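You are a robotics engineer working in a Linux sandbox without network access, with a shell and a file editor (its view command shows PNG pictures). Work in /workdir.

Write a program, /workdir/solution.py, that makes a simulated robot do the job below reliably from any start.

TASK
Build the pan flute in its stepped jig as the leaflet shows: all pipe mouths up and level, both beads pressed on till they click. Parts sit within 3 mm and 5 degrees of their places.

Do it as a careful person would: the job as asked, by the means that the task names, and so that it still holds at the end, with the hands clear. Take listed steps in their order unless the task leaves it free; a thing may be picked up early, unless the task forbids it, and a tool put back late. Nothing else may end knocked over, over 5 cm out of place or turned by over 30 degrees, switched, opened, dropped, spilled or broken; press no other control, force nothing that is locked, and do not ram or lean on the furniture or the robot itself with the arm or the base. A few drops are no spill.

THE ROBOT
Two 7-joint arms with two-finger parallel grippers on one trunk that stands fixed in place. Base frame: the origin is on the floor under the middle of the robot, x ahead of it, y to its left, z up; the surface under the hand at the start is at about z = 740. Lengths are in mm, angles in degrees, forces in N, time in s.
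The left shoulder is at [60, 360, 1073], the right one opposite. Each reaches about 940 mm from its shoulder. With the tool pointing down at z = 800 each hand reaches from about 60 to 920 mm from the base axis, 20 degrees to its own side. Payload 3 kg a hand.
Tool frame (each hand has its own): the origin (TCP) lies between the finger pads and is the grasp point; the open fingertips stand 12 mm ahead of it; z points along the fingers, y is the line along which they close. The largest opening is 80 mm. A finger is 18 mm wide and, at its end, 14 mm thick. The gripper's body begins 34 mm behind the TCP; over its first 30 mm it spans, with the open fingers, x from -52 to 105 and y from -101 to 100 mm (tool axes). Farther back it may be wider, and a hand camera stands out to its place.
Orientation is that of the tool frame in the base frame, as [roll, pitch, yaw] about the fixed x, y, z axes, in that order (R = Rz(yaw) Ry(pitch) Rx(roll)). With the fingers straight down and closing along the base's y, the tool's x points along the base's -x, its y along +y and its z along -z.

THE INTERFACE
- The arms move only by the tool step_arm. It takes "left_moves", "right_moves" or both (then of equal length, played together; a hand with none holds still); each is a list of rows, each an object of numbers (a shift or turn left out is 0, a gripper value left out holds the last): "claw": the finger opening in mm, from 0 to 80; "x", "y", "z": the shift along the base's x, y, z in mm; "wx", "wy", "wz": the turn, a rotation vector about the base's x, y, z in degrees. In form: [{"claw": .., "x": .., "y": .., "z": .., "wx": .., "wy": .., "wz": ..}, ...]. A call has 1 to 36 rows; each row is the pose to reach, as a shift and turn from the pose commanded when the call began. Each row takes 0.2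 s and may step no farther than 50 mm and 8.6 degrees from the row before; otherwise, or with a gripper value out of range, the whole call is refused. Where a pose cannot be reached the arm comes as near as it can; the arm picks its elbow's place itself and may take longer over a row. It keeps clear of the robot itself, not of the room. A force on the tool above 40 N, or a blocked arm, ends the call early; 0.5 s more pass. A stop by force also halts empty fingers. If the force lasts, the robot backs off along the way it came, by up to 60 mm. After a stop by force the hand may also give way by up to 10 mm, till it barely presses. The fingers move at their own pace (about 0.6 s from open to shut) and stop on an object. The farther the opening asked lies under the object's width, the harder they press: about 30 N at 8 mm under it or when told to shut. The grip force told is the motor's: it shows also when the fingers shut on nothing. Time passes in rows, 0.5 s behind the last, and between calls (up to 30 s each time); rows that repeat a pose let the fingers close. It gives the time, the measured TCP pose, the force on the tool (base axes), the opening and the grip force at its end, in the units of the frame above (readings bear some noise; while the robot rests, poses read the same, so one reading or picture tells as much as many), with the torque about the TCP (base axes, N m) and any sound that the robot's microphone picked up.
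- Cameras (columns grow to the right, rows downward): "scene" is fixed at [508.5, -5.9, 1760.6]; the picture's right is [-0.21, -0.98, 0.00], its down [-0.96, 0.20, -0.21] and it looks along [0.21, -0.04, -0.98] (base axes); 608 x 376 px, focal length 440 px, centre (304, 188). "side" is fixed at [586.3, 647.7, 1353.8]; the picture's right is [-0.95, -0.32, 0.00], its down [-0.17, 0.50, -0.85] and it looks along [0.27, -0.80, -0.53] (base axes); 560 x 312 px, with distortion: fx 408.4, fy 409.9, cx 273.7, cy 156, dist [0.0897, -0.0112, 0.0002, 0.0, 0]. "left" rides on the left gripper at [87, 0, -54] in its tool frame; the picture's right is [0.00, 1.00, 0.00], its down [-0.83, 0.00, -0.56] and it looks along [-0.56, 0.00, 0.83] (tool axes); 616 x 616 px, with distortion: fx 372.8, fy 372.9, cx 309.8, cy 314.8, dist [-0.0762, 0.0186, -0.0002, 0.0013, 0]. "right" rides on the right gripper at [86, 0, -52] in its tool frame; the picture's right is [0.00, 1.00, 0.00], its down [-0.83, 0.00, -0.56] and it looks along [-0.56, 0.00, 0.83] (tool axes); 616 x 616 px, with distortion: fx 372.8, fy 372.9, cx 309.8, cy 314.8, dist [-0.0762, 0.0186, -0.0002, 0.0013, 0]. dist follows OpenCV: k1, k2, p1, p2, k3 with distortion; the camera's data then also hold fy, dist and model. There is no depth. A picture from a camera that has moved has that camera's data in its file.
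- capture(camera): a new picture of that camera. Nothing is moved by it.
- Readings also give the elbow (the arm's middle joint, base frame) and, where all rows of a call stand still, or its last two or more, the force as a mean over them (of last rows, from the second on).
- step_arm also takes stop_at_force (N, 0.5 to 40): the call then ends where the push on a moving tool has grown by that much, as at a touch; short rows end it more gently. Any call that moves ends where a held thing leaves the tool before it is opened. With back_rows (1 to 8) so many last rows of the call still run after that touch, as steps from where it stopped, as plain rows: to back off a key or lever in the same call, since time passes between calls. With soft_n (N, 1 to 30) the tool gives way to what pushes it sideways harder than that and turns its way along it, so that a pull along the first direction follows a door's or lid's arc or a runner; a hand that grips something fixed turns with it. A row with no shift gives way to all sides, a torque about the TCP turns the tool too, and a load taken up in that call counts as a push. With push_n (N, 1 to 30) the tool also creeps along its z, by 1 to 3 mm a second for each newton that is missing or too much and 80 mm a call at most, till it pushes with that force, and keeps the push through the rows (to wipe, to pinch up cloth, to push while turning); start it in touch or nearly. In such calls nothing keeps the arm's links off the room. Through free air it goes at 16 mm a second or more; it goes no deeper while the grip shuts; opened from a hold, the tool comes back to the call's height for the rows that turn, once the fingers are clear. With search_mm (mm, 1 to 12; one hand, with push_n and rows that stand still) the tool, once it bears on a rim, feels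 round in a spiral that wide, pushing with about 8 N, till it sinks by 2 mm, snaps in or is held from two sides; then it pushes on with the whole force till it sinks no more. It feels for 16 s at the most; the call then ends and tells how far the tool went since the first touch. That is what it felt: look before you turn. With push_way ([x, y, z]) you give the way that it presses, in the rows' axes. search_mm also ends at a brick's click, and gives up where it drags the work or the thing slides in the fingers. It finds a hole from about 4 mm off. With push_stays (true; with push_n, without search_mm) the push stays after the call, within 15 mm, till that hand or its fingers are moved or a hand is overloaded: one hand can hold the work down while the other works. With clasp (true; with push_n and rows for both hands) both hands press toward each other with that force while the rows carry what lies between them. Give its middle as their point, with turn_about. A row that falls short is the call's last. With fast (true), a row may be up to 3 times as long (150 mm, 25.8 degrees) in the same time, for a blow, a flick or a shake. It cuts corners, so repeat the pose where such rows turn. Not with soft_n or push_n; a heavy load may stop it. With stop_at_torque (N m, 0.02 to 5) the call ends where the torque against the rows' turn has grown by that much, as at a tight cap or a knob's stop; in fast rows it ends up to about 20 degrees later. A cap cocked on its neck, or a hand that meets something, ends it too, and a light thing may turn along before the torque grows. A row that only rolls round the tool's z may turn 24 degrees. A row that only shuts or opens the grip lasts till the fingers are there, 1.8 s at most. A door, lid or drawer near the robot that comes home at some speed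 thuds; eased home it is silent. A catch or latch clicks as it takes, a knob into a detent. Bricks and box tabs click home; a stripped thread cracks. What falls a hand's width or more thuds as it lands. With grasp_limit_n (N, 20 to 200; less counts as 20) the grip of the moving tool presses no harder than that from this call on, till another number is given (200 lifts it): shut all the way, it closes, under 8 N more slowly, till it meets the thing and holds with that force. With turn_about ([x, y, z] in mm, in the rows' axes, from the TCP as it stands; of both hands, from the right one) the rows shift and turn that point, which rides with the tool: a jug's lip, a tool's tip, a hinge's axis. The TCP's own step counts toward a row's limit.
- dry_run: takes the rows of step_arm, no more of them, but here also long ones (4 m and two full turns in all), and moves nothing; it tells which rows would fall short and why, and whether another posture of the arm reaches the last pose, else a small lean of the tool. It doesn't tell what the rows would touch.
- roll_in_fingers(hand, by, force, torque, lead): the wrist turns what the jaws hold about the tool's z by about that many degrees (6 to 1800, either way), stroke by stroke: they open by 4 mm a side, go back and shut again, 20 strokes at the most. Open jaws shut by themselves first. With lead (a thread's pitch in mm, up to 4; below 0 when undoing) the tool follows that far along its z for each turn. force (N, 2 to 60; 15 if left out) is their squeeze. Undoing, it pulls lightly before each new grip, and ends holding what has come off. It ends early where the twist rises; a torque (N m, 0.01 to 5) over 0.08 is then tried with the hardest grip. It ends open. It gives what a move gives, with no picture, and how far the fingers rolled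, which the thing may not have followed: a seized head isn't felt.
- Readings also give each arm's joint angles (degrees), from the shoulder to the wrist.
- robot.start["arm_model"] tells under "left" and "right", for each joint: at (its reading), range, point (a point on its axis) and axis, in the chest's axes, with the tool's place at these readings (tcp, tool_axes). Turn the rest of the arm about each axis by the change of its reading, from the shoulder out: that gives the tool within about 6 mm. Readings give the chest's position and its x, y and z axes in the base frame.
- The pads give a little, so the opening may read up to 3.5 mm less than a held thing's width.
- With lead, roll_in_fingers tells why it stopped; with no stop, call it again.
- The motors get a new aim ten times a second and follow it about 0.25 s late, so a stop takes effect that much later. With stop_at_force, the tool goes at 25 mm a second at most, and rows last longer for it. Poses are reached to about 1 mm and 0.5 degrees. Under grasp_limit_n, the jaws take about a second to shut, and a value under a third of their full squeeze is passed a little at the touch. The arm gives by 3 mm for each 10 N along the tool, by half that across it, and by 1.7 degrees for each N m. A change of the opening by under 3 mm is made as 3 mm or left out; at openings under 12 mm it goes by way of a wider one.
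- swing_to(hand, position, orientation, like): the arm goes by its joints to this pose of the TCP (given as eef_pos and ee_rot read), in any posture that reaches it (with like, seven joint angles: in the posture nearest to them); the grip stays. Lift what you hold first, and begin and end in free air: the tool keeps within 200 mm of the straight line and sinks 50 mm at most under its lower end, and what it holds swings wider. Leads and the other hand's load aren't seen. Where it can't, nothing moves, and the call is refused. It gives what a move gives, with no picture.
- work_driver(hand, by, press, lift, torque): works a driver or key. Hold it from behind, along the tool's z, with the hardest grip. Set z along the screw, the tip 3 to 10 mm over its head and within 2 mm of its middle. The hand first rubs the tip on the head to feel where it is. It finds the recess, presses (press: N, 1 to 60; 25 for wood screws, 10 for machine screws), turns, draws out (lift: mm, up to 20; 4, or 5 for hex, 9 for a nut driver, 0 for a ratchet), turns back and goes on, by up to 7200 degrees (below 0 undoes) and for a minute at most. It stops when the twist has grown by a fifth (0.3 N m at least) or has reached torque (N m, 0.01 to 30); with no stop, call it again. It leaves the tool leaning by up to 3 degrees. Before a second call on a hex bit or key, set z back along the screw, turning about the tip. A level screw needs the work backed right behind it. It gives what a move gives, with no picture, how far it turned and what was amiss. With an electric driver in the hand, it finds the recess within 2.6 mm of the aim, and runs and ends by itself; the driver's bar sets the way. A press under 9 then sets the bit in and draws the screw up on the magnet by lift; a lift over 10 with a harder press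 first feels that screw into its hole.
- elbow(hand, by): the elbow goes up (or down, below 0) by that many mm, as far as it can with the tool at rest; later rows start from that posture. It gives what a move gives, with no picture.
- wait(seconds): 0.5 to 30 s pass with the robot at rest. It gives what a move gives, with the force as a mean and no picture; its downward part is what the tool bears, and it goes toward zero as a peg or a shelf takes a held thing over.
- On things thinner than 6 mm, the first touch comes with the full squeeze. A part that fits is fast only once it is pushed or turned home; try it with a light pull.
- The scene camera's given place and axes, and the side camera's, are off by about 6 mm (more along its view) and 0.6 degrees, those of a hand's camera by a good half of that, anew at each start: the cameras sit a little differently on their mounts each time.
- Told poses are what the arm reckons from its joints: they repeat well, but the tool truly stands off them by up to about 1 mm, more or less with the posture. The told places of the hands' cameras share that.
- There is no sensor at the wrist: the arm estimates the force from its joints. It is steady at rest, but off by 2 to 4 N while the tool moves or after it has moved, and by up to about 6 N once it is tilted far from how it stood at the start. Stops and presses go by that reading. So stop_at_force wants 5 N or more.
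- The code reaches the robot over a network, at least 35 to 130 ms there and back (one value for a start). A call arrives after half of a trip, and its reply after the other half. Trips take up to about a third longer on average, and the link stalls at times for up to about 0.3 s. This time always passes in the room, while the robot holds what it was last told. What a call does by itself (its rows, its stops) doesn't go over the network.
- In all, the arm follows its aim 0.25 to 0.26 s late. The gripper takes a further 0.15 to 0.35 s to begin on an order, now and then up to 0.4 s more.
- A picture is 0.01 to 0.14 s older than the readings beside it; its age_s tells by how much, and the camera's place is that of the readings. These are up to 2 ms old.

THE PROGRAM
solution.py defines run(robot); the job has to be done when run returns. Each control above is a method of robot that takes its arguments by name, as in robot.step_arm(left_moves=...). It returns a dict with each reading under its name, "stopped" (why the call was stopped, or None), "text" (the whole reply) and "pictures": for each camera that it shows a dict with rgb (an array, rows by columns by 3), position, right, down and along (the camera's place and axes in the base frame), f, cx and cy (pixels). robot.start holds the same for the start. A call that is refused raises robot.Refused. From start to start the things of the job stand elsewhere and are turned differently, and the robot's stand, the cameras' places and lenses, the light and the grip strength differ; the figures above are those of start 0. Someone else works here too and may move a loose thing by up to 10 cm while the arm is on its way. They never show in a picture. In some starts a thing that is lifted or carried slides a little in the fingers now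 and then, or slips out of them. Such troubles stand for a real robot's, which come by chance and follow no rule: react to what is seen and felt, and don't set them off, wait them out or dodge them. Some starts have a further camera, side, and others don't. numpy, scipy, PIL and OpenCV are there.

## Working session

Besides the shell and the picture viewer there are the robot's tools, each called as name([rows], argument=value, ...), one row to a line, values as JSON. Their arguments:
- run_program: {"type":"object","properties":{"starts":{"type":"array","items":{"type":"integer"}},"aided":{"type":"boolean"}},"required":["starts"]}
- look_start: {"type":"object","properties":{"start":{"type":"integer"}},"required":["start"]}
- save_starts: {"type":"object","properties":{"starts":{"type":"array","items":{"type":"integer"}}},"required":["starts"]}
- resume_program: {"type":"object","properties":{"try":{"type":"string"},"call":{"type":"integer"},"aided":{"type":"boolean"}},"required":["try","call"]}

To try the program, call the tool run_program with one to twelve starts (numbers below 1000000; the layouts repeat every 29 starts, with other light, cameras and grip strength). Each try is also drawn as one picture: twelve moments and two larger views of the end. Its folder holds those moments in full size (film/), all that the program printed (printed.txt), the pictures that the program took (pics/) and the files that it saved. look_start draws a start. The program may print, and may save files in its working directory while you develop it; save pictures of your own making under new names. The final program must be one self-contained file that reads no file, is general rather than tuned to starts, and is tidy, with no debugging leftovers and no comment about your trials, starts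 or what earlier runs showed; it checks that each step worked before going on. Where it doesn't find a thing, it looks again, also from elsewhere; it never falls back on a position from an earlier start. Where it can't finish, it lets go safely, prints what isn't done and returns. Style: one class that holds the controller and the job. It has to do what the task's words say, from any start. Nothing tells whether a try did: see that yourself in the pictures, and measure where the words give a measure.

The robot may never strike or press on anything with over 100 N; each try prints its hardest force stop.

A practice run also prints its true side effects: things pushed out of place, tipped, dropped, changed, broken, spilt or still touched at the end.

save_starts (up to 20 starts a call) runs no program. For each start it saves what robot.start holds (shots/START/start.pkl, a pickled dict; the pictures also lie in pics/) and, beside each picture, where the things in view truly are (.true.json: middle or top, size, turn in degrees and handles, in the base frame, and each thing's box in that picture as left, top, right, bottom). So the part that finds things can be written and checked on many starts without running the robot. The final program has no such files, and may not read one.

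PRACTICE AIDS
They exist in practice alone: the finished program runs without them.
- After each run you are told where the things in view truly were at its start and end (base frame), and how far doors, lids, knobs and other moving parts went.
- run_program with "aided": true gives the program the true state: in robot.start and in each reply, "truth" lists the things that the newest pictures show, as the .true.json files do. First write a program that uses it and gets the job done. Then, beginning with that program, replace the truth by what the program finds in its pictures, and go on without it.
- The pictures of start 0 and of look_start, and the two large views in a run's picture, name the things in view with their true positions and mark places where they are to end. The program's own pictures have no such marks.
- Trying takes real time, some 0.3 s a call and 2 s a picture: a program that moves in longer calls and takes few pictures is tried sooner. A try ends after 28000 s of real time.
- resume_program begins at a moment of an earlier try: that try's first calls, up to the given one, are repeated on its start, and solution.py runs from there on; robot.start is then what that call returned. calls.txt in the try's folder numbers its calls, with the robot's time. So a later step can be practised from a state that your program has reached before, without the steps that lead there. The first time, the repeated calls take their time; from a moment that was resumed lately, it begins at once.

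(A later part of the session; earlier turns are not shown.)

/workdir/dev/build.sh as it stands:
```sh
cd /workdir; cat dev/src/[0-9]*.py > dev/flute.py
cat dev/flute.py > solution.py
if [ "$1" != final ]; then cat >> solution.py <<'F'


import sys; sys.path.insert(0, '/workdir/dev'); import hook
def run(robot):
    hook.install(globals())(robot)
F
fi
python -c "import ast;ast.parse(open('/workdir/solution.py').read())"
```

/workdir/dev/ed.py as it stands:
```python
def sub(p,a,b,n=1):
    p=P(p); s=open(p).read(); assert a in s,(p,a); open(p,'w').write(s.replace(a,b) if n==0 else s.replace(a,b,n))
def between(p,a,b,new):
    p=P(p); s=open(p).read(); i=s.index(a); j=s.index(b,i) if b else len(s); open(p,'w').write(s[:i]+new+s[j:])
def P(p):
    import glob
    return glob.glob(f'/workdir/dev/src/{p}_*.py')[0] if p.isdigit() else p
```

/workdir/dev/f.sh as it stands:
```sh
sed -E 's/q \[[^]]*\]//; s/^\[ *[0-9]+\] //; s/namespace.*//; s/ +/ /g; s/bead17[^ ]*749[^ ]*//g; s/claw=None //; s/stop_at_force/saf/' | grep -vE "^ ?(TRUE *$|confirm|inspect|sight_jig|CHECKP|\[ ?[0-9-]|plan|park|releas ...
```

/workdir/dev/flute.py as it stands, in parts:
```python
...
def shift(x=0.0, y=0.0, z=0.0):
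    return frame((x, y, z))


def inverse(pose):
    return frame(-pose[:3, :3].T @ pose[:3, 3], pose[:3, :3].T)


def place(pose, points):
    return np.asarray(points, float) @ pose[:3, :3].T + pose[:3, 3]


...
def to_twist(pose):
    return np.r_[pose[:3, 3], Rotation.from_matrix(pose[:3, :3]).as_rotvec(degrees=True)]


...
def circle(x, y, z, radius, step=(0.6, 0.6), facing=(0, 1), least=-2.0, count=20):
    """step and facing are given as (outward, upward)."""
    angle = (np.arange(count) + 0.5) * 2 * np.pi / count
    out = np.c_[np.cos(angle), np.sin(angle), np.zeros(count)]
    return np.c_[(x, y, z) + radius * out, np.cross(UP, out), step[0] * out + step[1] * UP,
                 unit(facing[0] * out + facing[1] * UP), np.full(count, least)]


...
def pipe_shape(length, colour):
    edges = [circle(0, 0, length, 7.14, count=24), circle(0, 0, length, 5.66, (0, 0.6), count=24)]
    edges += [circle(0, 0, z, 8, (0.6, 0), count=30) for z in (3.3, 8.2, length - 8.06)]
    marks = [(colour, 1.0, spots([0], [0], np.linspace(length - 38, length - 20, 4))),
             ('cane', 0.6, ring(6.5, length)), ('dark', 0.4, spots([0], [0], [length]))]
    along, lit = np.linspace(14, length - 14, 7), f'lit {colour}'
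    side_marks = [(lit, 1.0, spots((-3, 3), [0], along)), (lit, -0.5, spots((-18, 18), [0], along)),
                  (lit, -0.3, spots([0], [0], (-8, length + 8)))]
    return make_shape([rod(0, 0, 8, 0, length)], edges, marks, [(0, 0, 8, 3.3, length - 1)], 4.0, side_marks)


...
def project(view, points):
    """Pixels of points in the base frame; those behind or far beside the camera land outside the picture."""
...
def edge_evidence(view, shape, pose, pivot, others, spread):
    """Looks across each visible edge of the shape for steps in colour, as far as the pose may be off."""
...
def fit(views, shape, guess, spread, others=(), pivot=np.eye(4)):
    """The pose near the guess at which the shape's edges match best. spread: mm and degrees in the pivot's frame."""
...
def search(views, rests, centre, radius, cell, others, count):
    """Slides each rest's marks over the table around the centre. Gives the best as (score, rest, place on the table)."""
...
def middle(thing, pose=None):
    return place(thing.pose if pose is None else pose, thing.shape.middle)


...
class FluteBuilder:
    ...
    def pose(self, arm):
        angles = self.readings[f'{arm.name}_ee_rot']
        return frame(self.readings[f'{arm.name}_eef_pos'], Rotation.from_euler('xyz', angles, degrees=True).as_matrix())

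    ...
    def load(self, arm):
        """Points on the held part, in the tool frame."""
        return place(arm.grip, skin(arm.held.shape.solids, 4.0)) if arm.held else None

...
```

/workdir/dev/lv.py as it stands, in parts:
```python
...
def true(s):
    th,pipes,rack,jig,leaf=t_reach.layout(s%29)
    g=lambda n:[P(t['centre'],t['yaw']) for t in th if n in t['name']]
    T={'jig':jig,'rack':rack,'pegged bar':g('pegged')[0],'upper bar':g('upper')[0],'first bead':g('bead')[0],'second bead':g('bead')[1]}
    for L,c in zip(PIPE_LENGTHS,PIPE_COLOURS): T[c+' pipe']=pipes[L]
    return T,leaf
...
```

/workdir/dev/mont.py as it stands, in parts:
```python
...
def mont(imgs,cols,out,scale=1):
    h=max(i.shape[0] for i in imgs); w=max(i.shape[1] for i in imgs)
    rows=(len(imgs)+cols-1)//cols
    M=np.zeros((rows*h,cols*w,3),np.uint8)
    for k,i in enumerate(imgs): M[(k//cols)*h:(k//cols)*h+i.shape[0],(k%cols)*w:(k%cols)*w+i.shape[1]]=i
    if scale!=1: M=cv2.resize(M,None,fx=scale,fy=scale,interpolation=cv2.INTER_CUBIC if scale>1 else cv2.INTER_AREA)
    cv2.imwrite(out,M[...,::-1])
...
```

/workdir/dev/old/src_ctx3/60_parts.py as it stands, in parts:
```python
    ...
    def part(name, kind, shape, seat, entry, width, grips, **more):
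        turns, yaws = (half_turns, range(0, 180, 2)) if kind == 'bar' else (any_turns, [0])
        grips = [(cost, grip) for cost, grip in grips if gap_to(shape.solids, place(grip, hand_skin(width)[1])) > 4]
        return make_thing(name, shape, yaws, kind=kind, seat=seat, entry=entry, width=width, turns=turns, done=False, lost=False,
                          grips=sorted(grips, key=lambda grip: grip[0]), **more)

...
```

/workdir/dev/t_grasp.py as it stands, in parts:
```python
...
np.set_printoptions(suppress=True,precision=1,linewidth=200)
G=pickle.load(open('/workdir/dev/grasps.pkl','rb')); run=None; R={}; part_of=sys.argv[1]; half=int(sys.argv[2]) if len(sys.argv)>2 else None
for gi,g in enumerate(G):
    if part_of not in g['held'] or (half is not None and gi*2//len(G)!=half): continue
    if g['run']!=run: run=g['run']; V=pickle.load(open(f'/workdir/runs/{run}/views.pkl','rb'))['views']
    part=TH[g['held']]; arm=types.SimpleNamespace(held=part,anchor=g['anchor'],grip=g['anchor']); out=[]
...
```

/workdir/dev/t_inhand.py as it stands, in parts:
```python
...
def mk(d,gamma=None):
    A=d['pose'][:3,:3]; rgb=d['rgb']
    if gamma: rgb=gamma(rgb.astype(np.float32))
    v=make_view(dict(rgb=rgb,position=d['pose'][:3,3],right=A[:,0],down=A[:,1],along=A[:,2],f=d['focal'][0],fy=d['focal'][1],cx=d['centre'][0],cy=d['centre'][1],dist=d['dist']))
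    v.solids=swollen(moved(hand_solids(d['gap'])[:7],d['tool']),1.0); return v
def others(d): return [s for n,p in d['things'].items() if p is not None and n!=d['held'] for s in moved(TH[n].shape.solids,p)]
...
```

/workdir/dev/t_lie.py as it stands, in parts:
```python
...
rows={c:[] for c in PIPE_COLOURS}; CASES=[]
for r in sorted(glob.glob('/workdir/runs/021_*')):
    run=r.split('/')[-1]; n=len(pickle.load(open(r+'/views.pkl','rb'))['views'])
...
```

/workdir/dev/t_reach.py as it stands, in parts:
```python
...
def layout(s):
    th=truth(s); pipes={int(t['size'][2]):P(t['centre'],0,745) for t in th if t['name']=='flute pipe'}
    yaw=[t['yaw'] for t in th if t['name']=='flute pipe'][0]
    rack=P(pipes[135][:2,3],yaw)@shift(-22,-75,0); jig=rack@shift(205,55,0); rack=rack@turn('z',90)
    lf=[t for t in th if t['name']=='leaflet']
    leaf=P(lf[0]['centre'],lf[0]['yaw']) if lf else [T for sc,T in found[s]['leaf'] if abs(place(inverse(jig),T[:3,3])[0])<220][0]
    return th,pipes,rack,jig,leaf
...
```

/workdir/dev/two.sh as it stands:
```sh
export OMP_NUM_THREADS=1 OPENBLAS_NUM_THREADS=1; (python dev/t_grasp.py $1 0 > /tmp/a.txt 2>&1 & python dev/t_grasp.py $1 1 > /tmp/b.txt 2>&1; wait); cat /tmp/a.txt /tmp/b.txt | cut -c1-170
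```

```bash
cd /workdir; python - <<'E'
import sys; sys.path.insert(0,'/workdir/dev')
from ed import *
sub('20','''    edges = [circle(0, 0, length, 7.14, count=24), circle(0, 0, length, 5.66, (0, 0.6), count=24)]
    edges += [circle(0, 0, z, 8, (0.6, 0), count=30) for z in (3.3, 8.2, length - 8.06)]
''','''    edges = [circle(0, 0, length, 7.14, facing=(0.25, 1), least=0.1, count=24),
             circle(0, 0, length, 5.66, (0, 0.6), least=0.2, count=24),
             circle(0, 0, 0.35, 5.75, (2.9, 0), (0.79, -0.61), 0, 30), circle(0, 0, 3.3, 8, (0.6, 0), (-0.79, 0.61), 0, 30)]
    edges += [circle(0, 0, z, 8, (0.6, 0), count=30) for z in (8.2, length - 8.06)]
''')
E
sh dev/build.sh; sh dev/two.sh pipe
```

```text
018 3 red pi #19:0.4 #20:0.2 #21:2.7 #22:0.2 #23:2.6 #24:0.3 #25:0.2 #26:0.2 #27:0.3 #28:0.3 #29:0.2 #30:0.2
018 3 blue p #76:0.3 #77:0.3 #78:0.3 #79*:6.0
018 4 red pi #19:1.1 #20:1.2 #21:1.2 #22*:2.7
018 4 teal p #59:0.6 #60:0.6 #61:0.5 #62:1.3
020 12 green  #40:0.7 #41:0.8 #42:0.8 #43*:1.1
020 19 teal p #55:0.3 #56:0.5 #57:0.6 #58*:4.3
020 22 red pi #14:2.2 #15:2.2 #16:2.2 #17:0.9 #18:2.1 #19:0.4 #20:2.0 #21:1.9 #22:0.7 #23:0.9
020 22 orange #27*:1.2 #28:1.3 #29:1.2 #30:0.6
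020 22 blue p #55*:20.4 #56:20.4
022 233 yellow #33:0.4 #34:0.5 #35*:1.0 #36:0.9
022 233 green  #40*:22.0 #41:22.1 #42!:22.1 #43*:22.9
022 233 purple #79:0.3 #80:0.4 #81*:0.4 #82*:0.4 #83:0.5 #84:0.5 #85:0.2
022 236 purple #76*:11.1 #77:11.1 #78:11.1 #79:10.8
022 240 orange #35:1.3 #36:1.2 #37:1.2 #38:0.5
022 240 teal p #56:0.3 #57:0.3 #58:0.4 #59*:5.7
022 240 purple #95:0.5 #96*:10.7 #97!:10.7 #98*:6.3
023 261 red pi #14:0.5 #15:0.5 #16:0.7 #17*:1.3
023 261 orange #21*:1.5 #22:1.5 #23:1.4 #24:0.8
023 261 yellow #28:0.6 #29:0.7 #30:0.9 #31*:11.5
023 261 blue p #49:0.6 #50:0.9 #51:1.0 #52:1.7
dev 469 [0.14, 0.36, 0.9, 1.28, 2.53]
anc 469 [0.53, 0.85, 1.27, 2.19, 10.99]
023 264 purple #80:0.3 #81:0.3 #82:0.3 #83*:0.5
023 273 yellow #59:1.4 #60*:1.2 #61:1.0 #62:0.9 #63:0.9 #64:0.9 #65:0.6
023 273 blue p #83:0.6 #84:0.7 #85:0.7 #86*:1.9
023 280 red pi #14:0.3 #15:0.4 #16:0.4 #17:0.4 #18:0.4 #19:0.4 #20:0.4 #21:0.4 #22:0.4 #23:0.4 #24:0.4 #25:0.4
023 280 teal p #60*:22.9 #61:22.9 #62!:22.9
023 283 red pi #19:0.3 #20:3.5 #21:1.6 #22:1.7 #23:1.7 #24:2.0 #25:2.0 #26:2.1 #27:1.9 #28:1.7 #29:1.7 #30:1.5
023 283 orange #34:0.5 #35*:0.7 #36:0.6 #37:0.9
023 283 yellow #41:0.2 #42:0.4 #43:0.3 #44:2.0
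023 286 yellow #32:0.7 #33:2.3 #34:0.5 #35:1.2
024 291 purple #61:1.3 #62:1.3 #63:1.3 #64:0.5 #65:1.3 #66*:1.5 #67:1.6 #68:1.3 #69:1.3 #70:1.3 #71:1.3 #72:1.4
024 299 teal p #42*:0.2 #43:0.3 #44:0.5 #45:0.2 #46:0.5 #47:0.5 #48:0.2 #49:0.8 #50!:0.8 #51!:0.8
024 301 red pi #19:2.2 #20:0.8 #21:0.8 #22:0.7
024 301 yellow #33:0.5 #34:1.2 #35:0.8 #36*:3.1
024 301 green  #40:1.4 #41:1.4 #42:1.5 #43*:2.4 #44:2.4 #45:2.4 #46:3.1 #47*:5.5 #48:5.6 #49:5.6 #50:6.0 #51*:9.4
024 301 blue p #70:0.6 #71:0.7 #72:0.6 #73*:0.8
024 311 red pi #19:0.9 #20:0.9 #21:0.9 #22:0.8
024 313 orange #21:0.5 #22:2.2 #23:0.6 #24:1.5
024 313 yellow #28:1.0 #29:0.7 #30:2.8 #31*:5.4
024 316 orange #26*:1.0 #27:1.0 #28:1.0 #29:0.4
024 318 red pi #14:0.9 #15:0.9 #16:1.1 #17*:8.1 #18*:1.4 #19:1.4 #20:1.6 #21:1.8 #22:1.1 #23:1.1 #24*:2.2
024 318 orange #28*:2.1 #29:2.1 #30:2.1 #31:1.2
024 318 yellow #35:0.2 #36:0.6 #37:1.2 #38*:8.4
dev 472 [0.18, 0.58, 1.2, 1.63, 2.87]
anc 472 [0.63, 0.97, 1.61, 2.21, 5.57]
```

```bash
cd /workdir; cat > dev/t_x.py <<'E'
from t_inhand import *; from mont import mont
np.set_printoptions(suppress=True,precision=1,linewidth=200)
G=pickle.load(open('/workdir/dev/grasps.pkl','rb')); ims=[]
for a in sys.argv[1:]:
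    run,k=a.split(':'); k=int(k); g=[g for g in G if g['run']==run and k in g['views']][0]; d=pickle.load(open(f'/workdir/runs/{run}/views.pkl','rb'))['views'][k]
    v=mk(d); o=others(d); part=TH[g['held']]; L=2*part.shape.middle[2]
    for name,sp in (('tight',(.4,.8,.3,.5,.15,.5)),('close',(0.7,0.8,0.6,0.7,0.9,0.7))):
        f=fit([v],part.shape,d['tool']@g['anchor'],sp,o,inverse(g['anchor'])); pose=f.pose
        e=edge_evidence(v,part.shape,pose,inverse(g['anchor']),o,np.zeros(6)); hit=(e.strength*np.exp(-.5*(e.offset/.9)**2)).max(1); z=e.edges[:,2]; flank=abs(e.edges[:,5])>.9
        print(a,name,to_twist(inverse(d['tool'])@pose@inverse(g['anchor'])),'tot %.1f'%hit.sum(),*['%s %d:%.1f'%(n,m.sum(),hit[m].sum()) for n,m in (('foot',~flank&(z<4)),('band',~flank&(z>4)&(z<9)),('band2',~flank&(z>L-10)&(z<L-7)),('mouth',~flank&(z>L-1)),('flank',flank))])
        c=project(v,place(d['tool']@g['anchor'],(0,0,5))).round().astype(int)-25; c=np.clip(c,0,560)
        im=cv2.resize(v.rgb.astype(np.uint8)[c[1]:c[1]+50,c[0]:c[0]+50],None,fx=6,fy=6,interpolation=cv2.INTER_CUBIC); im=(255*(im/255.)**.7).astype(np.uint8)
        for p,h in zip(e.pixels,hit): cv2.circle(im,(int((p[0]-c[0]+.5)*6),int((p[1]-c[1]+.5)*6)),2,(0,255,0) if h>.15 else (0,0,255),-1)
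        ims.append(im)
mont(ims,4,'v/m.png',1)
E
python dev/t_x.py 020_start22:14 018_start3:21 023_start283:20 023_start286:33 024_start313:22 024_start313:30
```

```text
020_start22:14 tight [ 0.2  0.3 -0.1  0.2  0.  -0. ] tot 72.0 foot 18:6.2 band 18:11.8 band2 10:6.8 mouth 41:20.4 flank 50:26.8
020_start22:14 close [-0.2  0.3 -0.   0.2 -0.9 -0. ] tot 74.7 foot 18:12.0 band 18:4.4 band2 9:6.1 mouth 41:21.6 flank 50:30.6
018_start3:21 tight [-0.1 -0.   0.2 -0.  -0.   0. ] tot 77.5 foot 18:2.9 band 18:11.4 band2 8:5.3 mouth 48:33.3 flank 48:24.5
018_start3:21 close [-0.8 -0.   0.4  0.  -0.9  0. ] tot 82.5 foot 18:12.4 band 18:4.0 band2 8:5.2 mouth 48:32.3 flank 48:28.5
023_start283:20 tight [-0.6 -0.1  0.3  0.1 -0.2  0. ] tot 72.8 foot 18:2.5 band 18:12.0 band2 8:4.0 mouth 39:20.6 flank 54:33.7
023_start283:20 close [-0.8 -0.1  0.4  0.1 -1.2  0. ] tot 83.4 foot 18:13.1 band 18:5.6 band2 8:4.2 mouth 39:19.2 flank 54:41.3
023_start286:33 tight [-0.3 -0.5  0.1 -0.2 -0.1 -0. ] tot 56.8 foot 18:9.2 band 18:4.2 band2 9:1.7 mouth 48:21.8 flank 36:19.9
023_start286:33 close [ 0.5 -0.5 -0.  -0.2  1.1 -0. ] tot 59.3 foot 18:1.2 band 18:10.8 band2 9:1.5 mouth 47:21.3 flank 36:24.4
024_start313:22 tight [-0.5  0.3 -0.6  0.2 -0.   0. ] tot 56.9 foot 18:9.9 band 18:5.1 band2 9:4.8 mouth 48:22.0 flank 40:15.1
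024_start313:22 close [ 0.4  0.3 -0.8  0.2  1.  -0. ] tot 63.1 foot 18:1.9 band 18:11.2 band2 9:5.1 mouth 48:22.3 flank 42:22.5
024_start313:30 tight [-0.1  0.3 -0.2 -0.3  0.  -0. ] tot 48.3 foot 18:10.9 band 18:3.2 band2 9:1.1 mouth 48:22.3 flank 34:11.0
024_start313:30 close [ 0.8  0.3 -0.5 -0.3  1.2 -0. ] tot 53.0 foot 18:1.7 band 18:12.3 band2 11:1.4 mouth 46:21.2 flank 36:16.4
```

View /workdir/v/m.png

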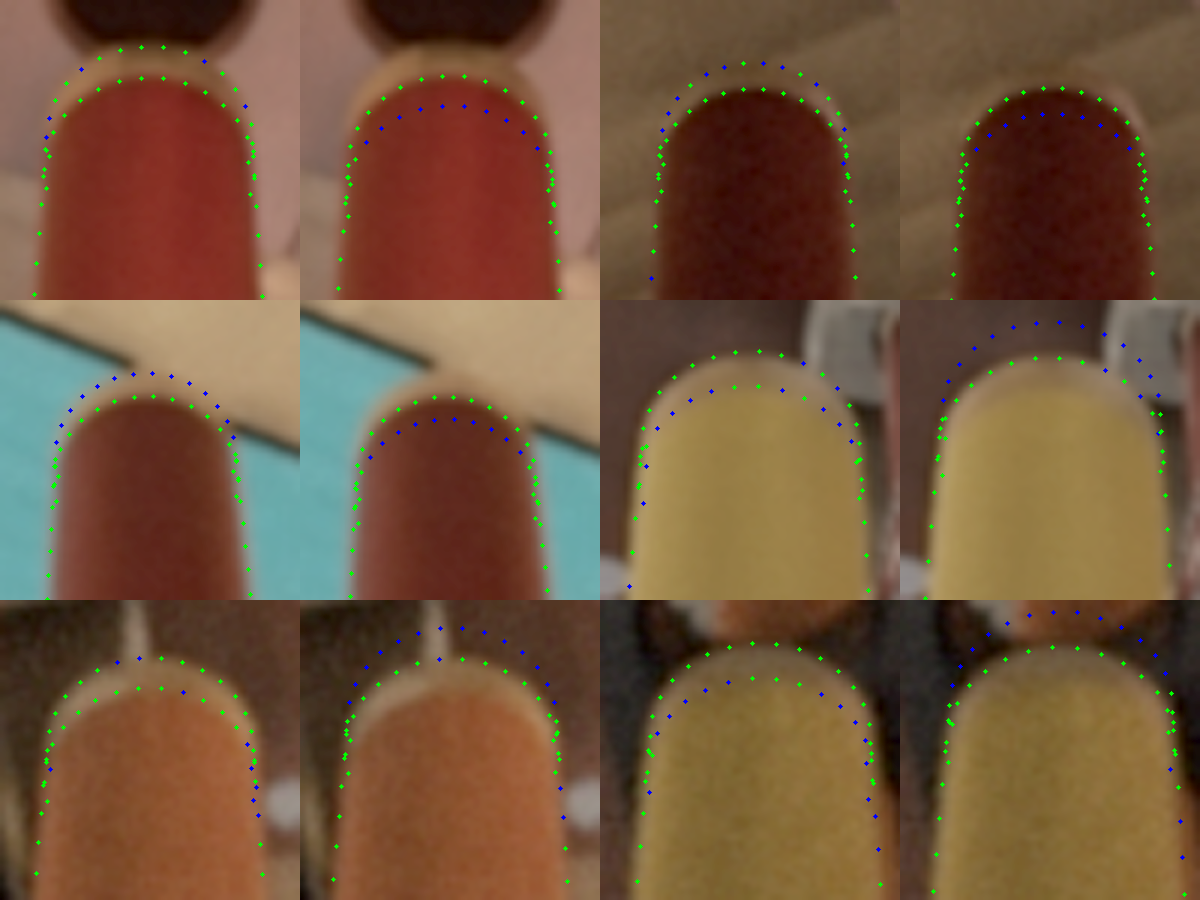

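```bash
cd /workdir; python - <<'E'
import sys; sys.path.insert(0,'/workdir/dev')
from ed import *
between('70','        close = found = fit([view], part.shape, tool @ arm.anchor','        if found.support < (0.55','''        close = found = fit([view], part.shape, tool @ arm.anchor, (0.7, 0.8, 0.6, 0.7, 0.3, 0.7), solids, inverse(arm.anchor))
        best = close.support + 0.04 + 8 / max(close.count, 30)
        for drop in (0,) if close.support > 0.65 else (0, 8, 16, 24, 32):
            slid = fit([view], part.shape, shift(z=-drop) @ tool @ arm.anchor, (4, 1, 4, 1.5, 6, 1.5), solids, inverse(arm.anchor))
            if slid.support - 0.002 * drop > best and slid.count > close.count / 2:
                best, found = slid.support - 0.002 * drop, slid
''')
E
sed -n '/def inspect/,/def sight_jig/p' dev/src/70_job.py | head -20 | cut -c1-100; sh dev/build.sh; sh dev/two.sh pipe; sh dev/two.sh bar; sh dev/two.sh bead
```

```text
    def inspect(self, arm, view):
        """Measures how the held part sits in the fingers, and notes it if it has slid."""
        part, tool, solids = arm.held, self.pose(arm), self.solids(arm.held)
        close = found = fit([view], part.shape, tool @ arm.anchor, (0.7, 0.8, 0.6, 0.7, 0.3, 0.7), s
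        best = close.support + 0.04 + 8 / max(close.count, 30)
        for drop in (0,) if close.support > 0.65 else (0, 8, 16, 24, 32):
            slid = fit([view], part.shape, shift(z=-drop) @ tool @ arm.anchor, (4, 1, 4, 1.5, 6, 1.5
            if slid.support - 0.002 * drop > best and slid.count > close.count / 2:
                best, found = slid.support - 0.002 * drop, slid
        if found.support < (0.55 if part.kind == 'pipe' else 0.33):
            raise RuntimeError(f'the {part.name} is not in the fingers as it was')
        arm.grip, part.pose = inverse(tool) @ found.pose, found.pose
        if found is not close:
            arm.anchor = arm.grip

    def sight_jig(self, arm, views):
020 22 red pi #14:0.4 #15:0.4 #16:2.1 #17:0.6 #18:0.4 #19:0.4 #20:0.4 #21:0.6 #22:0.6 #23:0.9
020 22 blue p #55*:20.4 #56:20.4
022 233 green  #40*:22.0 #41:22.1 #42!:22.1 #43*:22.9
022 236 purple #76*:11.1 #77:11.1 #78:11.1 #79:10.8
022 240 purple #95:0.6 #96*:10.7 #97!:10.7 #98:9.0
023 261 orange #21:1.3 #22:1.3 #23:1.3 #24:0.9
023 261 teal p #42:0.3 #43:0.5 #44:0.4 #45:1.6
dev 469 [0.13, 0.31, 0.59, 0.84, 1.13]
anc 469 [0.47, 0.76, 1.12, 1.28, 10.77]
023 280 red pi #14:0.3 #15:0.4 #16:0.4 #17:0.4 #18:0.4 #19:0.4 #20:0.4 #21:0.4 #22:0.4 #23:0.4 #24:0.4 #25:0.4
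023 280 teal p #60*:22.9 #61:22.9 #62!:22.9
024 299 teal p #42:0.1 #43:0.3 #44:0.5 #45:0.3 #46:0.5 #47:0.5 #48:0.3 #49:0.9 #50!:0.9 #51!:0.9
024 301 green  #40:1.2 #41:1.3 #42:1.3 #43:2.0 #44:2.0 #45:2.0 #46*:3.1 #47*:5.5 #48:5.6 #49:5.6 #50:6.0 #51*:9.4
024 318 orange #28:0.6 #29:0.7 #30:2.0 #31:0.1
dev 472 [0.17, 0.4, 0.82, 1.15, 2.1]
anc 472 [0.54, 0.85, 1.26, 1.74, 3.13]
022 252 pegged #12:0.3 #13:4.9 #14:4.8 #15:4.6
023 261 upper  #63:0.8 #64:0.7 #65:0.7 #66:2.2
dev 120 [0.07, 0.13, 0.28, 0.37, 0.5]
anc 120 [0.6, 0.71, 1.01, 1.32, 3.67]
023 273 pegged #7:0.8 #8:0.8 #9:0.9 #10:1.7 #11:1.7
023 273 pegged #15:0.5 #16:0.7 #17:0.7 #18:1.7
024 299 upper  #76:0.5 #77:0.4 #78:0.5 #79:0.4 #80:0.5 #81:0.4 #82:0.4 #83!:0.4 #84:0.9
024 299 upper  #120:0.5 #121:0.5 #122:0.5 #123:0.6 #124:0.5 #125:0.5 #126:0.5 #127!:0.5 #128:1.4
024 299 upper  #132:0.6 #133:0.6 #134:0.6 #135:0.6 #136:0.6 #137:0.6 #138:0.6 #139:1.1 #140:1.6 #141:1.6 #142:1.2 #143:0.4
dev 181 [0.08, 0.25, 0.65, 1.13, 1.65]
anc 181 [0.54, 0.68, 0.9, 1.2, 1.68]
dev 83 [0.07, 0.13, 0.19, 0.23, 0.34]
anc 83 [0.47, 0.58, 0.73, 1.04, 1.14]
dev 98 [0.06, 0.13, 0.21, 0.26, 0.31]
anc 98 [0.36, 0.51, 0.57, 0.62, 0.69]
```

```bash
cd /workdir; sed -n '/^def cheapest/,$p' dev/src/50_arm.py; cat dev/exp_drop.py | cut -c1-220; grep -h -A0 "DROP" runs/02[12]_*/printed.txt | cut -c1-200 | head -50
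```

```text
def cheapest(arm, poses, costs, gap, solids, ways=(), bound=np.inf, load=None):
    """The cost and the index of the best pose that the arm reaches freely and can leave along each of the ways,
    if that cost is under the bound."""
    least, best = costs + stretch(arm, poses), None
    order = np.argsort(least)[:(least < bound).sum()]
    points = np.concatenate(hand_skin(gap) + (() if load is None else (load,)))
    steps = [step for way in ways for step in np.linspace(way, 0, int(np.linalg.norm(way) / 8) + 1, endpoint=False)]
    for first in range(0, len(order), 100):
        batch = order[first:first + 100]
        batch = batch[least[batch] < bound - 0.5 * (best is not None)]
        batch = batch[sift(poses[batch], gap, solids)]
        if len(batch):
            joints, posture = solve_joints(arm, np.concatenate([frame(way) @ poses[batch] for way in [0 * UP, *ways]]))
            totals = costs[batch] + posture.reshape(-1, len(batch)).max(0)
            for k in np.argsort(totals):
                if totals[k] >= bound:
                    break
                total = totals[k] + crowding(arm, poses[batch[k]], joints[k], gap, solids, load)
                if total < bound and all(gap_to(solids, place(poses[batch[k]], points) + step, 4) > 1.8 for step in steps):
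                    bound, best = total, batch[k]
    return (np.inf, None) if best is None else (bound, best)


def stroke(arm, start, end, speed):
    """Rows of joint angles that ease from one posture to another."""
    share = np.linspace(0, 1, 40)
    poses = chain(arm, start + share[:, None] * (end - start))[2]
    turned = np.degrees(Rotation.from_matrix(poses[1:, :3, :3] @ poses[:-1, :3, :3].transpose(0, 2, 1)).magnitude())
    effort = np.r_[0, np.cumsum(np.maximum(np.linalg.norm(np.diff(poses[:, :3, 3], axis=0), axis=1) / speed, turned / 8))]
    count = int(effort[-1]) + 3
    pace = np.minimum(np.minimum(np.arange(1, count + 1), np.arange(count, 0, -1)), 3)
    return start + np.interp(np.cumsum(pace) / pace.sum() * effort[-1], effort, share)[:, None] * (end - start)


def route(arm, start, goal, points, solids, speed):
    """Tool poses from the posture start to the goal that keep the points (tool frame) clear, or None."""
    def room(pose, joints):
        world = place(pose, points)
        return min(gap_to(solids, world), world[:, 2].min() - TABLE, link_gap(arm, joints, solids) - 68)

    def raised(pose, height):
        back = unit((arm.points[0] - pose[:3, 3]) * (1, 1, 0))
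        poses = [frame(k * back + max(height - pose[2, 3], 0) * UP) @ pose for k in range(0, 240, 30)]
        joints, costs = solve_joints(arm, poses)
        return joints[np.argmin(costs + np.arange(len(poses)))]

    here, end = chain(arm, start[None])[2][0], solve_joints(arm, goal)[0][0]
    ends = [(here, room(here, start)), (goal, room(goal, end))]
    best, best_margin = None, -np.inf
    for lift in (None, 0, 40, 90, 150, 220, 300):
        vias = [] if lift is None else [raised(pose, max(here[2, 3], goal[2, 3]) + lift) for pose in (here, goal)]
        knots = [start] + vias + [end]
        path = np.concatenate([stroke(arm, a, b, speed) for a, b in zip(knots, knots[1:]) if abs(a - b).max() > 0.05] + [[end]])
        fine = np.linspace(np.r_[[start], path[:-1]], path, 4)[1:].reshape(-1, 7)
        margin = np.inf
        for pose, joints in zip(chain(arm, fine)[2], fine):
            wanted = min([25] + [free + 0.2 * np.linalg.norm(pose[:3, 3] - at[:3, 3]) for at, free in ends])
            free = room(pose, joints)
            margin = min(margin, free - wanted if free > min(3, wanted - 1.5) else -np.inf)
            if margin <= best_margin:
                break
        if margin > best_margin:
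            best, best_margin = path, margin
        if best_margin > -2.5:
            break
    return None if best is None else chain(arm, best)[2]


def make_arm(start, name):
    model = start['arm_model'][name]
    chest = frame(start['chest position'], np.array(start['chest axes']).T)
    tool = frame(model['tcp'], Rotation.from_matrix(np.array(model['tool_axes']).T).as_matrix())
    return SimpleNamespace(name=name, at=np.array(model['at']), limits=np.array(model['range']), tool=chest @ tool,
                           points=place(chest, model['point']), axes=unit(np.array(model['axis']) @ chest[:3, :3].T),
                           mount=np.eye(4), calibrated=False, jig=None, parked=False, held=None, grip=None, anchor=None,
                           origin=None, width=0)


def experiment(b):
    rng=np.random.default_rng(int(abs(b.readings['left_eef_pos'][0])*10))
    b.attempt(b.survey,0); b.install(b.parts[0])
    def drop(part):
        plan=b.plan(part,part.exact_holds,b.seat_of(part),part.entry)
        if not plan: return
        b.pick(part,plan); arm=plan.arm
        tools=b.seat_of(part)@part.turns@inverse(arm.grip)
        _,k=cheapest(arm,shift(z=1)@tools,slant(tools),arm.width+8,b.solids(part),[part.entry*UP])
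        goal=shift(z=part.entry+8)@tools[k or 0]; f=rng.uniform(.15,1.)
        goal[:2,3]=f*goal[:2,3]+(1-f)*arm.aim[:2,3]+rng.uniform(-35,35,2)
        b.travel(arm,goal); arm.held=None; part.lost=True; b.set_gap(arm,40); b.rise(arm,40)
        for yaw in (-50,50): b.view_of(arm,upright(part.pose)[:3,3]+30*UP,340,yaw,-20,b.jig)
    for part in b.parts[1:8]+b.parts[9:]+[b.parts[8]]: b.attempt(drop,part)
    arm=b.hands()[0]; c=b.jig.pose[:3,3]
    for point,d,yaws in ((c,480,(-60,60,150,-150,0)),(b.rack.pose[:3,3],340,(-50,50,140)),(c,340,(-50,50,140))):
        for yaw in yaws: b.attempt(b.view_of,arm,point+30*UP,d,yaw,-20,b.jig)
DROPPED green pipe at [660. 193. 852.] t 175.1
--
DROPPED blue pipe at [ 703.  101. 1017.] t 327.5
--
DROPPED second bead at [624. -50. 800.] t 507.6
--
DROPPED teal pipe at [700. -35. 864.] t 206.1
--
DROPPED purple pipe at [744. -10. 811.] t 368.5
DROPPED first bead at [416.  99. 945.] t 426.7
--
DROPPED pegged bar at [ 573. -116.  892.] t 59.0
--
DROPPED red pipe at [ 792.   68. 1019.] t 128.7
--
DROPPED purple pipe at [ 763.   17. 1004.] t 345.8
--
DROPPED orange pipe at [660. 173. 967.] t 151.8
```

```bash
cd /workdir; python - <<'E'
import sys,glob; sys.path.insert(0,'dev')
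from lv import *
for r in sorted(glob.glob('runs/021_*')):
    D=pickle.load(open(r+'/views.pkl','rb')); J=inverse(true(int(r.split('start')[1]))[0]['jig']); last={}
    for v in D['views']:
        beads=0
        for t in v.get('truth') or []:
            if 'flute pipe' in t['name']: last[round(t['size'][2])]=t
    print(r[5:],*[f"{k}:{place(J,t['centre']).round().astype(int).tolist()}/{t.get('tilt')}".replace(' ','') for k,t in sorted(last.items())])
E
```

```text
021_start201 71:[-137,-6,36]/0 80:[-71,90,8]/90 90:[22,-26,20]/90 100:[-135,-59,8]/90 107:[6,-105,8]/90 120:[-3,-84,16]/82 135:[2,-129,8]/90
021_start205 71:[-143,-33,8]/90 80:[607,-298,-727]/90 90:[-183,-30,50]/0 100:[-227,-105,55]/0 107:[-132,-165,8]/90 120:[449,-242,-727]/90 135:[-182,20,73]/0
021_start209 71:[-153,120,8]/90 80:[-112,-90,40]/0 90:[-183,-30,50]/0 100:[-227,-105,55]/0 107:[-48,-25,66]/0 120:[-222,-483,-727]/90 135:[-142,-2,68]/0
021_start210 71:[-227,-55,40]/0 80:[-183,-80,45]/0 90:[-183,-30,50]/0 100:[-205,-74,86]/0 107:[-101,118,8]/90 120:[2,-143,8]/90 135:[-157,108,8]/90
021_start216 71:[-178,-45,44]/90 80:[-50,-103,8]/90 90:[17,-152,8]/90 100:[-151,-27,8]/90 107:[-227,-5,58]/0 120:[-161,108,8]/90 135:[-145,34,68]/0
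021_start223 71:[-115,-117,17]/105 80:[-76,-82,16]/77 90:[130,-111,8]/90 100:[-126,-92,8]/90 107:[55,-108,8]/90 120:[-18,-55,8]/90 135:[-22,84,8]/90
```

```bash
cd /workdir; tac runs/024_start301/log.txt | sed '/seat right\|seat left/{/CHECKP/q}' | tac | sh dev/f.sh 210 | grep -v "fit second bead.*0.0s$" | head -30; for r in 023_start283 023_start286; do echo == $r; grep -B12 -m1 "seek .* bead" runs/$r/log.txt | sh dev/f.sh 170 | tail -7; done; tac runs/023_start286/log.txt | grep -m1 -A12 "\] seek .* bead" | tac | sh dev/f.sh | tail -6
```

```text
seat right
travel right [ 783.6 -126.5 919.6]
 play r n=15 t=509.6 at [ 783.3 -126. 919.9] err [-0.3 0.5 0.3 0. 0. -0.1] F [0.0, 0.8, -0.2] gap 18.2 28.7 
 TRUE bead17:[816,54,885]/0 bead17:[784,-125,913]/0
 look #99
 fit whole [99] sup 0.83 n 581 at [815.2 -35.2 739.9] -90.1 d [ 0.19 0.53 -0.12 -0.22 0.02 -0.06] 0.1s
 play r n=4 t=512.0 at [ 814.5 -126. 916.3] err [-0.1 0.4 -1. -0.2 -0.2 0.1] F [0.2, 2.0, 0.1] gap 18.2 29.1 
 TRUE bead17:[816,54,885]/0 bead17:[815,-125,910]/0
 look #100
 fit whole [99, 100] sup 0.77 n 1390 at [815.1 -35. 739.7] -90.0 d [ 0.1 0.54 -0.3 -0.29 0.08 0.06] 0.2s
 play r n=1 t=513.9 at [ 814.3 -126. 910.2] err [-0.4 0.6 0.1 -0.1 -0.3 -0. ] F [2.1, 1.7, -0.4] gap 18.2 28.7 
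 play r n=6 {'saf': 16} t=515.7 at [ 815.1 -125.9 892.2] err [ 0.4 0.7 5.1 -0. -0.4 -0.1] F [-0.9, 1.3, 9.4] gap 18.2 29.2 
 TRUE bead17:[816,55,885]/0 bead17:[816,-125,886]/0
 look #101
press_home right second bead 1
 play r n=4 {'push_n': 18, 'push_way': [0, 0, -1]} t=517.2 at [ 815.8 -125.8 891.3] err [ 0.7 0.1 -0.9 0.2 -0.3 -0. ] F [-3.4, 1.2, 15.6] gap 18.2 29.4 
 play r n=4 {'push_n': 24, 'push_way': [0, 0, -1]} t=518.5 at [ 815.7 -125.5 889.1] err [-0.1 0.3 -2.2 0. -0.3 -0. ] F [-3.8, 0.6, 22.3] gap 18.2 28.6 
 play r n=4 {'push_n': 30, 'push_way': [0, 0, -1]} t=519.9 at [ 815.8 -125.4 888.9] err [ 0.1 0.1 -0.2 0.1 -0.1 0. ] F [-7.1, -0.3, 29.6] gap 18.2 29.0 
 play r n=3 claw=28 t=522.3 at [ 816.2 -125.5 889.9] err [ 0.4 -0.1 1. 0. 0. 0. ] F [0.7, 1.8, 0.0] gap 28.3 0.2 
 play r n=5 t=523.9 at [ 814.5 -126.6 925.5] err [ -1.3 -1.2 -19.4 -0.1 1.1 0. ] F [0.5, 1.1, -0.2] gap 28.3 0.1 
 TRUE bead17:[816,55,885]/0 bead17:[815,-125,886]/0
 look #102
 fit whole [102] sup 0.76 n 787 at [815.1 -34.8 739.7] -90.0 d [-0.08 0.36 -0.36 -0.18 0.1 -0.01] 0.1s
press second bead
travel right [ 814.3 -126.3 950.6] 0
 play r n=4 claw=0 t=525.6 at [ 814.7 -125.9 951.2] err [ 0.4 0.4 0.6 -0.1 0.1 0. ] F [1.2, 2.1, -1.6] gap 0.0 21.4 
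 play r n=1 t=526.4 at [ 814.8 -125.8 942. ] err [ 0.5 0.5 1.3 -0.1 0. -0. ] F [0.1, 1.1, -0.4] gap 0.0 21.1 
 play r n=6 {'saf': 8} t=528.2 at [ 815.1 -125.7 916.4] err [ 0.8 0.6 0.8 -0.1 0.1 0. ] F [-0.7, 1.7, 0.7] gap 0.0 22.0 
 play r n=8 {'saf': 10} t=530.3 at [ 815.3 -125.9 907.4] err [ 1. 0.4 11. -0.1 -0.1 -0. ] F [-0.6, 0.8, 3.2] gap 0.0 21.4 {'stopped in row 8 (right hand)': "the force on the tool changed by as much as was asked
press_home right second bead 1
== 023_start283
 play r n=3 claw=28 t=482.4 at [656.6 -15. 890.6] err [ 0.3 -0.1 -0.2 -0. -0.1 -0. ] F [-2.2, 0.6, 0.7] gap 28.3 0.0 
 play r n=5 t=484.0 at [655.5 -15.3 936.4] err [-0.8 -0.4 -9.2 -0.4 0.5 -0. ] F [-1.9, -0.4, 0.1] gap 28.3 0.1 
 TRUE bead17:[656,-15,885]/0 bead17:[476,-15,885]/0
 look #100
 fit whole [100] sup 0.64 n 698 at [565.8 -15.4 739. ] -179.9 d [-0.83 0.21 -0.84 0.04 -0.05 -0.04] 0.1s
 fit second bead [100] sup 0.54 n 79 at [656.3 -14.6 875.6] -179.8 d [ 0.36 0.46 0.72 0.07 -0.48 0.01] 0.0s
seek second bead
== 023_start286
 play r n=3 claw=28 t=329.9 at [605.9 -64.6 888.5] err [-0.5 -0.1 0.1 -0. -0.1 0.1] F [-1.1, -0.5, -0.3] gap 28.0 0.1 
 play r n=5 t=331.5 at [605.5 -65.7 933.4] err [ -0.9 -1.2 -10.1 0.1 0.8 -0.4] F [2.4, 0.7, -0.9] gap 28.0 0.0 
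 TRUE bead17:[606,-65,885]/0 
 look #78
 fit whole [78] sup 0.67 n 720 at [515.4 -65.1 739.7] 180.0 d [-0.72 0.23 -0.22 -0. -0.14 -0. ] 0.1s
 fit first bead [78] sup 0.51 n 73 at [605.8 -64.8 876.1] 180.0 d [-0.02 0.37 0.57 0.14 -0.53 -0.02] 0.0s
seek first bead
 play r n=5 t=331.5 at [605.5 -65.7 933.4] err [ -0.9 -1.2 -10.1 0.1 0.8 -0.4] F [2.4, 0.7, -0.9] gap 28.0 0.0 
 TRUE bead17:[606,-65,885]/0 
 look #78
 fit whole [78] sup 0.67 n 720 at [515.4 -65.1 739.7] 180.0 d [-0.72 0.23 -0.22 -0. -0.14 -0. ] 0.1s
 fit first bead [78] sup 0.51 n 73 at [605.8 -64.8 876.1] 180.0 d [-0.02 0.37 0.57 0.14 -0.53 -0.02] 0.0s
seek first bead
```

```bash
cd /workdir; sed -n '/t=530.3/,$p' runs/024_start301/log.txt | sh dev/f.sh 230 | head -10; echo; for r in runs/02[34]_* runs/020_*; do echo -n "${r#runs/} "; grep -E "push_n.*push_way|heard" $r/log.txt | grep -v search | sed -E "s/.*n=[0-9]+ claw=None \{'(push_n|stop_at_force)': ([0-9]+).* at \[ *[-0-9.]+ +[-0-9.]+ +([0-9.]+) *\].*F \[[^,]*,[^,]*, ([-0-9.]+)\](.*)/\1\2:\4 \5/; s/gap.*heard.*/CLICK/; s/ gap.*//; s/push_n//; s/stop_at_force/s/" | tr '\n' ' '; echo; done | cut -c1-200
```

```text
 play r n=8 {'saf': 10} t=530.3 at [ 815.3 -125.9 907.4] err [ 1. 0.4 11. -0.1 -0.1 -0. ] F [-0.6, 0.8, 3.2] gap 0.0 21.4 {'stopped in row 8 (right hand)': "the force on the tool changed by as much as was asked; the commanded pose
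press_home right second bead 1
 play r n=4 {'push_n': 18, 'push_way': [0, 0, -1]} t=531.7 at [ 815.3 -126.4 906.2] err [ 0. -0.5 -1.2 -0.1 -0.4 -0. ] F [-3.7, -2.0, 16.8] gap 0.0 21.3 
 play r n=4 {'push_n': 24, 'push_way': [0, 0, -1]} t=533.1 at [ 815.9 -126.2 905.4] err [ 0.6 0.2 -0.8 0.1 -0.2 -0. ] F [-5.2, -2.7, 24.1] gap 0.0 21.5 {'heard': 'snap'}
 play r n=5 t=534.7 at [ 814.4 -125.8 944.4] err [ -1.5 0.4 -16. -0. 0.6 0.1] F [0.1, 2.1, 0.1] gap 0.0 21.3 
 TRUE pipe100:[816,-35,845]/1 bead17:[816,55,885]/0 bead17:[816,-125,885]/0
 look #103
 fit whole [103] sup 0.79 n 1099 at [815.1 -34.8 740. ] -90.0 d [-0.19 0.34 -0.05 -0.12 0.08 0.02] 0.1s
 fit second bead [103] sup 0.71 n 69 at [ 815.8 -124.2 875.8] -90.1 d [ 0.39 0.73 -0.05 0.32 -0.27 -0.05] 0.0s
install -> True 79.0s

023_start261 18:17.8  CLICK 18:17.0  CLICK 
023_start264 18:15.2  24:22.8  CLICK 18:17.8  24:22.0  CLICK 
023_start273 18:15.4  CLICK 18:17.7  24:21.6  CLICK 
023_start280 [  472]   play! r n=22 t=404.5 at [741.    2.4 991.8] F [0.3, 0.7, 0.1] CLICK 
023_start283 18:17.0  24:22.3  30:29.2  18:17.2  24:23.8  CLICK 18:16.5  CLICK 
023_start286 18:16.9  24:21.1  CLICK 18:17.1  CLICK 
024_start291 18:16.3  CLICK 18:17.6  24:22.0  CLICK 
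024_start295 s16:-0.2  CLICK 18:17.3  24:22.2  CLICK 
024_start299 
024_start300 18:17.1  CLICK 18:15.7  CLICK 
024_start301 18:16.1  24:22.5  CLICK 18:15.6  24:22.3  30:29.6  18:16.8  24:24.1  CLICK 
024_start311 18:16.5  CLICK 18:17.6  24:23.9  CLICK 
024_start313 18:17.2  24:23.7  CLICK s16:8.3  CLICK 
024_start314 [  252]   play! r n=30 t=171.9 at [660.1 133.5 958.5] F [1.6, 0.4, -1.7] CLICK [  256]   play r n=17 claw=80  t=176.1 at [ 600.5  150.8 1012.9] err [ 0.2  0.4  0.2 -0.2  0.1  0. ] F [1.1,
024_start316 18:17.2  24:21.8  CLICK 18:16.8  CLICK 
024_start318 18:16.2  CLICK 18:17.6  24:23.6  CLICK [  570]   play r n=3 claw=28  t=360.1 at [ 766.7 -223.9  891.3] err [ 0.5 -0.4  1.   0.   0.   0. ] F [0.1, -0.8, -0.6] CLICK 
020_start12 18:16.6  24:21.7  CLICK 
020_start19 18:18.2  24:25.2  30:30.1  18:15.6  CLICK 18:17.5  24:21.7  CLICK 
020_start22 18:14.5  24:22.4  30:29.8  18:18.2  24:23.9  CLICK 18:16.7  CLICK 
020_start3 
```

```bash
cd /workdir; grep -h -o "'heard': '[^']*'" runs/*/log.txt | sort | uniq -c; sed -n '/t=35[3-9]/,$p' runs/024_start318/log.txt | sh dev/f.sh 230 | head -20; grep -h "bead17" runs/024_start318/log.txt | tail -2 | cut -c1-200
```

```text
      1 'heard': 'pop'
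     57 'heard': 'snap'
     35 'heard': 'thud'
      5 'heard': 'thud, thud'
      1 'heard': 'thud, thud, thud, thud'
 play r n=6 {'saf': 16} t=354.7 at [ 766. -223.7 894.5] err [ 0.8 0.2 5.1 -0.3 -0.3 -0.3] F [-1.5, -2.0, 6.7] gap 17.3 25.7 
 TRUE pipe135:[765,-71,828]/1 pipe107:[765,-114,842]/1 pipe100:[765,-135,845]/1 bead17:[766,-45,885]/0 bead17:[766,-225,886]/0
 look #87
 fit second bead [87] sup 0.76 n 44 at [ 765.7 -224.1 876.8] 69.5 d [-0.32 0.15 0.38 -0.21 0.08 0.1 ] 0.0s
 fit second bead [87] sup 0.76 n 44 at [ 766. -223.1 876.7] 69.5 d [-1.12 0.18 0.91 -0.42 -0.02 0.2 ] 0.0s
press_home right second bead 1
 play r n=4 {'push_n': 18, 'push_way': [0, 0, -1]} t=356.2 at [ 766.4 -223.5 894.1] err [ 0.4 0.2 -0.4 -0. -0.3 -0. ] F [-3.5, -1.3, 17.6] gap 17.3 26.6 
 play r n=4 {'push_n': 24, 'push_way': [0, 0, -1]} t=357.6 at [ 766.2 -223.5 890.3] err [-0.2 0. -3.8 0.1 0.2 -0. ] F [-5.5, -1.4, 23.6] gap 17.3 26.5 {'heard': 'snap'}
 play r n=3 claw=28 t=360.1 at [ 766.7 -223.9 891.3] err [ 0.5 -0.4 1. 0. 0. 0. ] F [0.1, -0.8, -0.6] gap 28.3 0.1 {'heard': 'pop'}
 play r n=5 t=361.7 at [ 765. -223.5 933.4] err [ -1.2 0. -12.9 0. 0.3 0.3] F [-0.6, -2.0, -1.9] gap 28.3 0.0 
 TRUE pipe135:[765,-71,828]/1 pipe107:[765,-114,842]/1 bead17:[766,-45,885]/0 bead17:[766,-225,886]/0
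 look #88
 fit whole [88] sup 0.72 n 705 at [ 764.8 -134.2 739.8] -90.1 d [-0.25 0.6 -0.01 -0.22 0. 0.05] 0.1s
 fit second bead [88] sup 0.68 n 72 at [ 765.7 -223.7 877. ] -90.2 d [ 0.37 0.47 1.21 0.5 -0.25 -0.11] 0.0s
install -> True 56.8s
finish
travel right [ 400. -500. 1190.]
 play r n=16 t=365.6 at [ 400.1 -500.6 1189.7] err [ 0.1 -0.6 -0.3 0.1 -0.3 -0.2] F [-1.0, -0.2, -2.0] gap 28.3 0.1 
mount left [0. 0. 0. 0. 0. 0.]
mount right [ 2.29 -1.08 0.51 0.21 -0.26 -0.31]
[  555]     TRUE pipe135:[765,-71,828]/1 pipe107:[765,-114,842]/1 pipe100:[765,-135,845]/1 bead17:[766,-45,885]/0 bead17:[766,-225,886]/0
[  573]     TRUE pipe135:[765,-71,828]/1 pipe107:[765,-114,842]/1 bead17:[766,-45,885]/0 bead17:[766,-225,886]/0
```

```bash
cd /workdir; python - <<'E'
import glob,re,numpy as np
R={}
for r in sorted(glob.glob('runs/02[0234]_*')):
    L=open(r+'/log.txt').read().split('\n')
    for i,l in enumerate(L):
        m=re.search(r'\] confirm (\w+ \w+) #(\d+) ?(\[.*\])?$',l)
        if m:
            f=re.search(r'fit .* sup ([\d.]+) n (\d+)',L[i+1])
            if f and int(f[2])>=20: R.setdefault((m[1].split()[1] if 'bar' not in m[1] else m[1],m[3]),[]).append((float(f[1]),r[5:8]+'/'+r[14:]+'#'+m[2]))
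for k in sorted(R,key=str):
    v=sorted(R[k]); print(k,len(v),'med',v[len(v)//2][0],*[f'{a}:{b}' for a,b in v[:7] if a<.62])
E
```

```text
('bead', '[1,0.7,0.4]') 37 med 0.75 0.52:023/273#103 0.59:020/22#110
('bead', '[1.2,1.2,1.0]') 38 med 0.72 0.51:023/286#78 0.54:023/283#100 0.61:024/295#86
('bead', '[2.5,0.7,0.4]') 1 med 0.81
('bead', '[5,0.4,0.1]') 54 med 0.71 0.53:023/264#21 0.54:023/273#37 0.58:023/264#20 0.59:023/273#33 0.61:023/264#24 0.61:023/264#70 0.61:023/264#72
('bead', '[9,0.4,0.1]') 3 med 0.64 0.61:023/273#38
('bead', None) 44 med 0.8 0.06:024/316#73
('pegged bar', '[1,0.7,0.4]') 28 med 0.81 0.42:023/273#14 0.46:023/273#6
('pegged bar', '[1.2,1.2,1.0]') 24 med 0.81
('pegged bar', '[2.5,0.7,0.4]') 3 med 0.84
('pegged bar', None) 28 med 0.79 0.61:023/264#5
('pipe', '[1,0.7,0.4]') 163 med 0.83
('pipe', '[1.2,1.2,1.0]') 146 med 0.85
('pipe', '[2.5,0.7,0.4]') 7 med 0.6 0.17:022/233#44 0.36:022/240#99 0.54:022/236#55 0.6:024/299#52
('pipe', None) 163 med 0.88
('upper bar', '[1,0.7,0.4]') 24 med 0.98
('upper bar', '[1.2,1.2,1.0]') 18 med 0.92
('upper bar', '[2.5,0.7,0.4]') 6 med 0.99
('upper bar', None) 25 med 1.0 0.46:024/300#66
```

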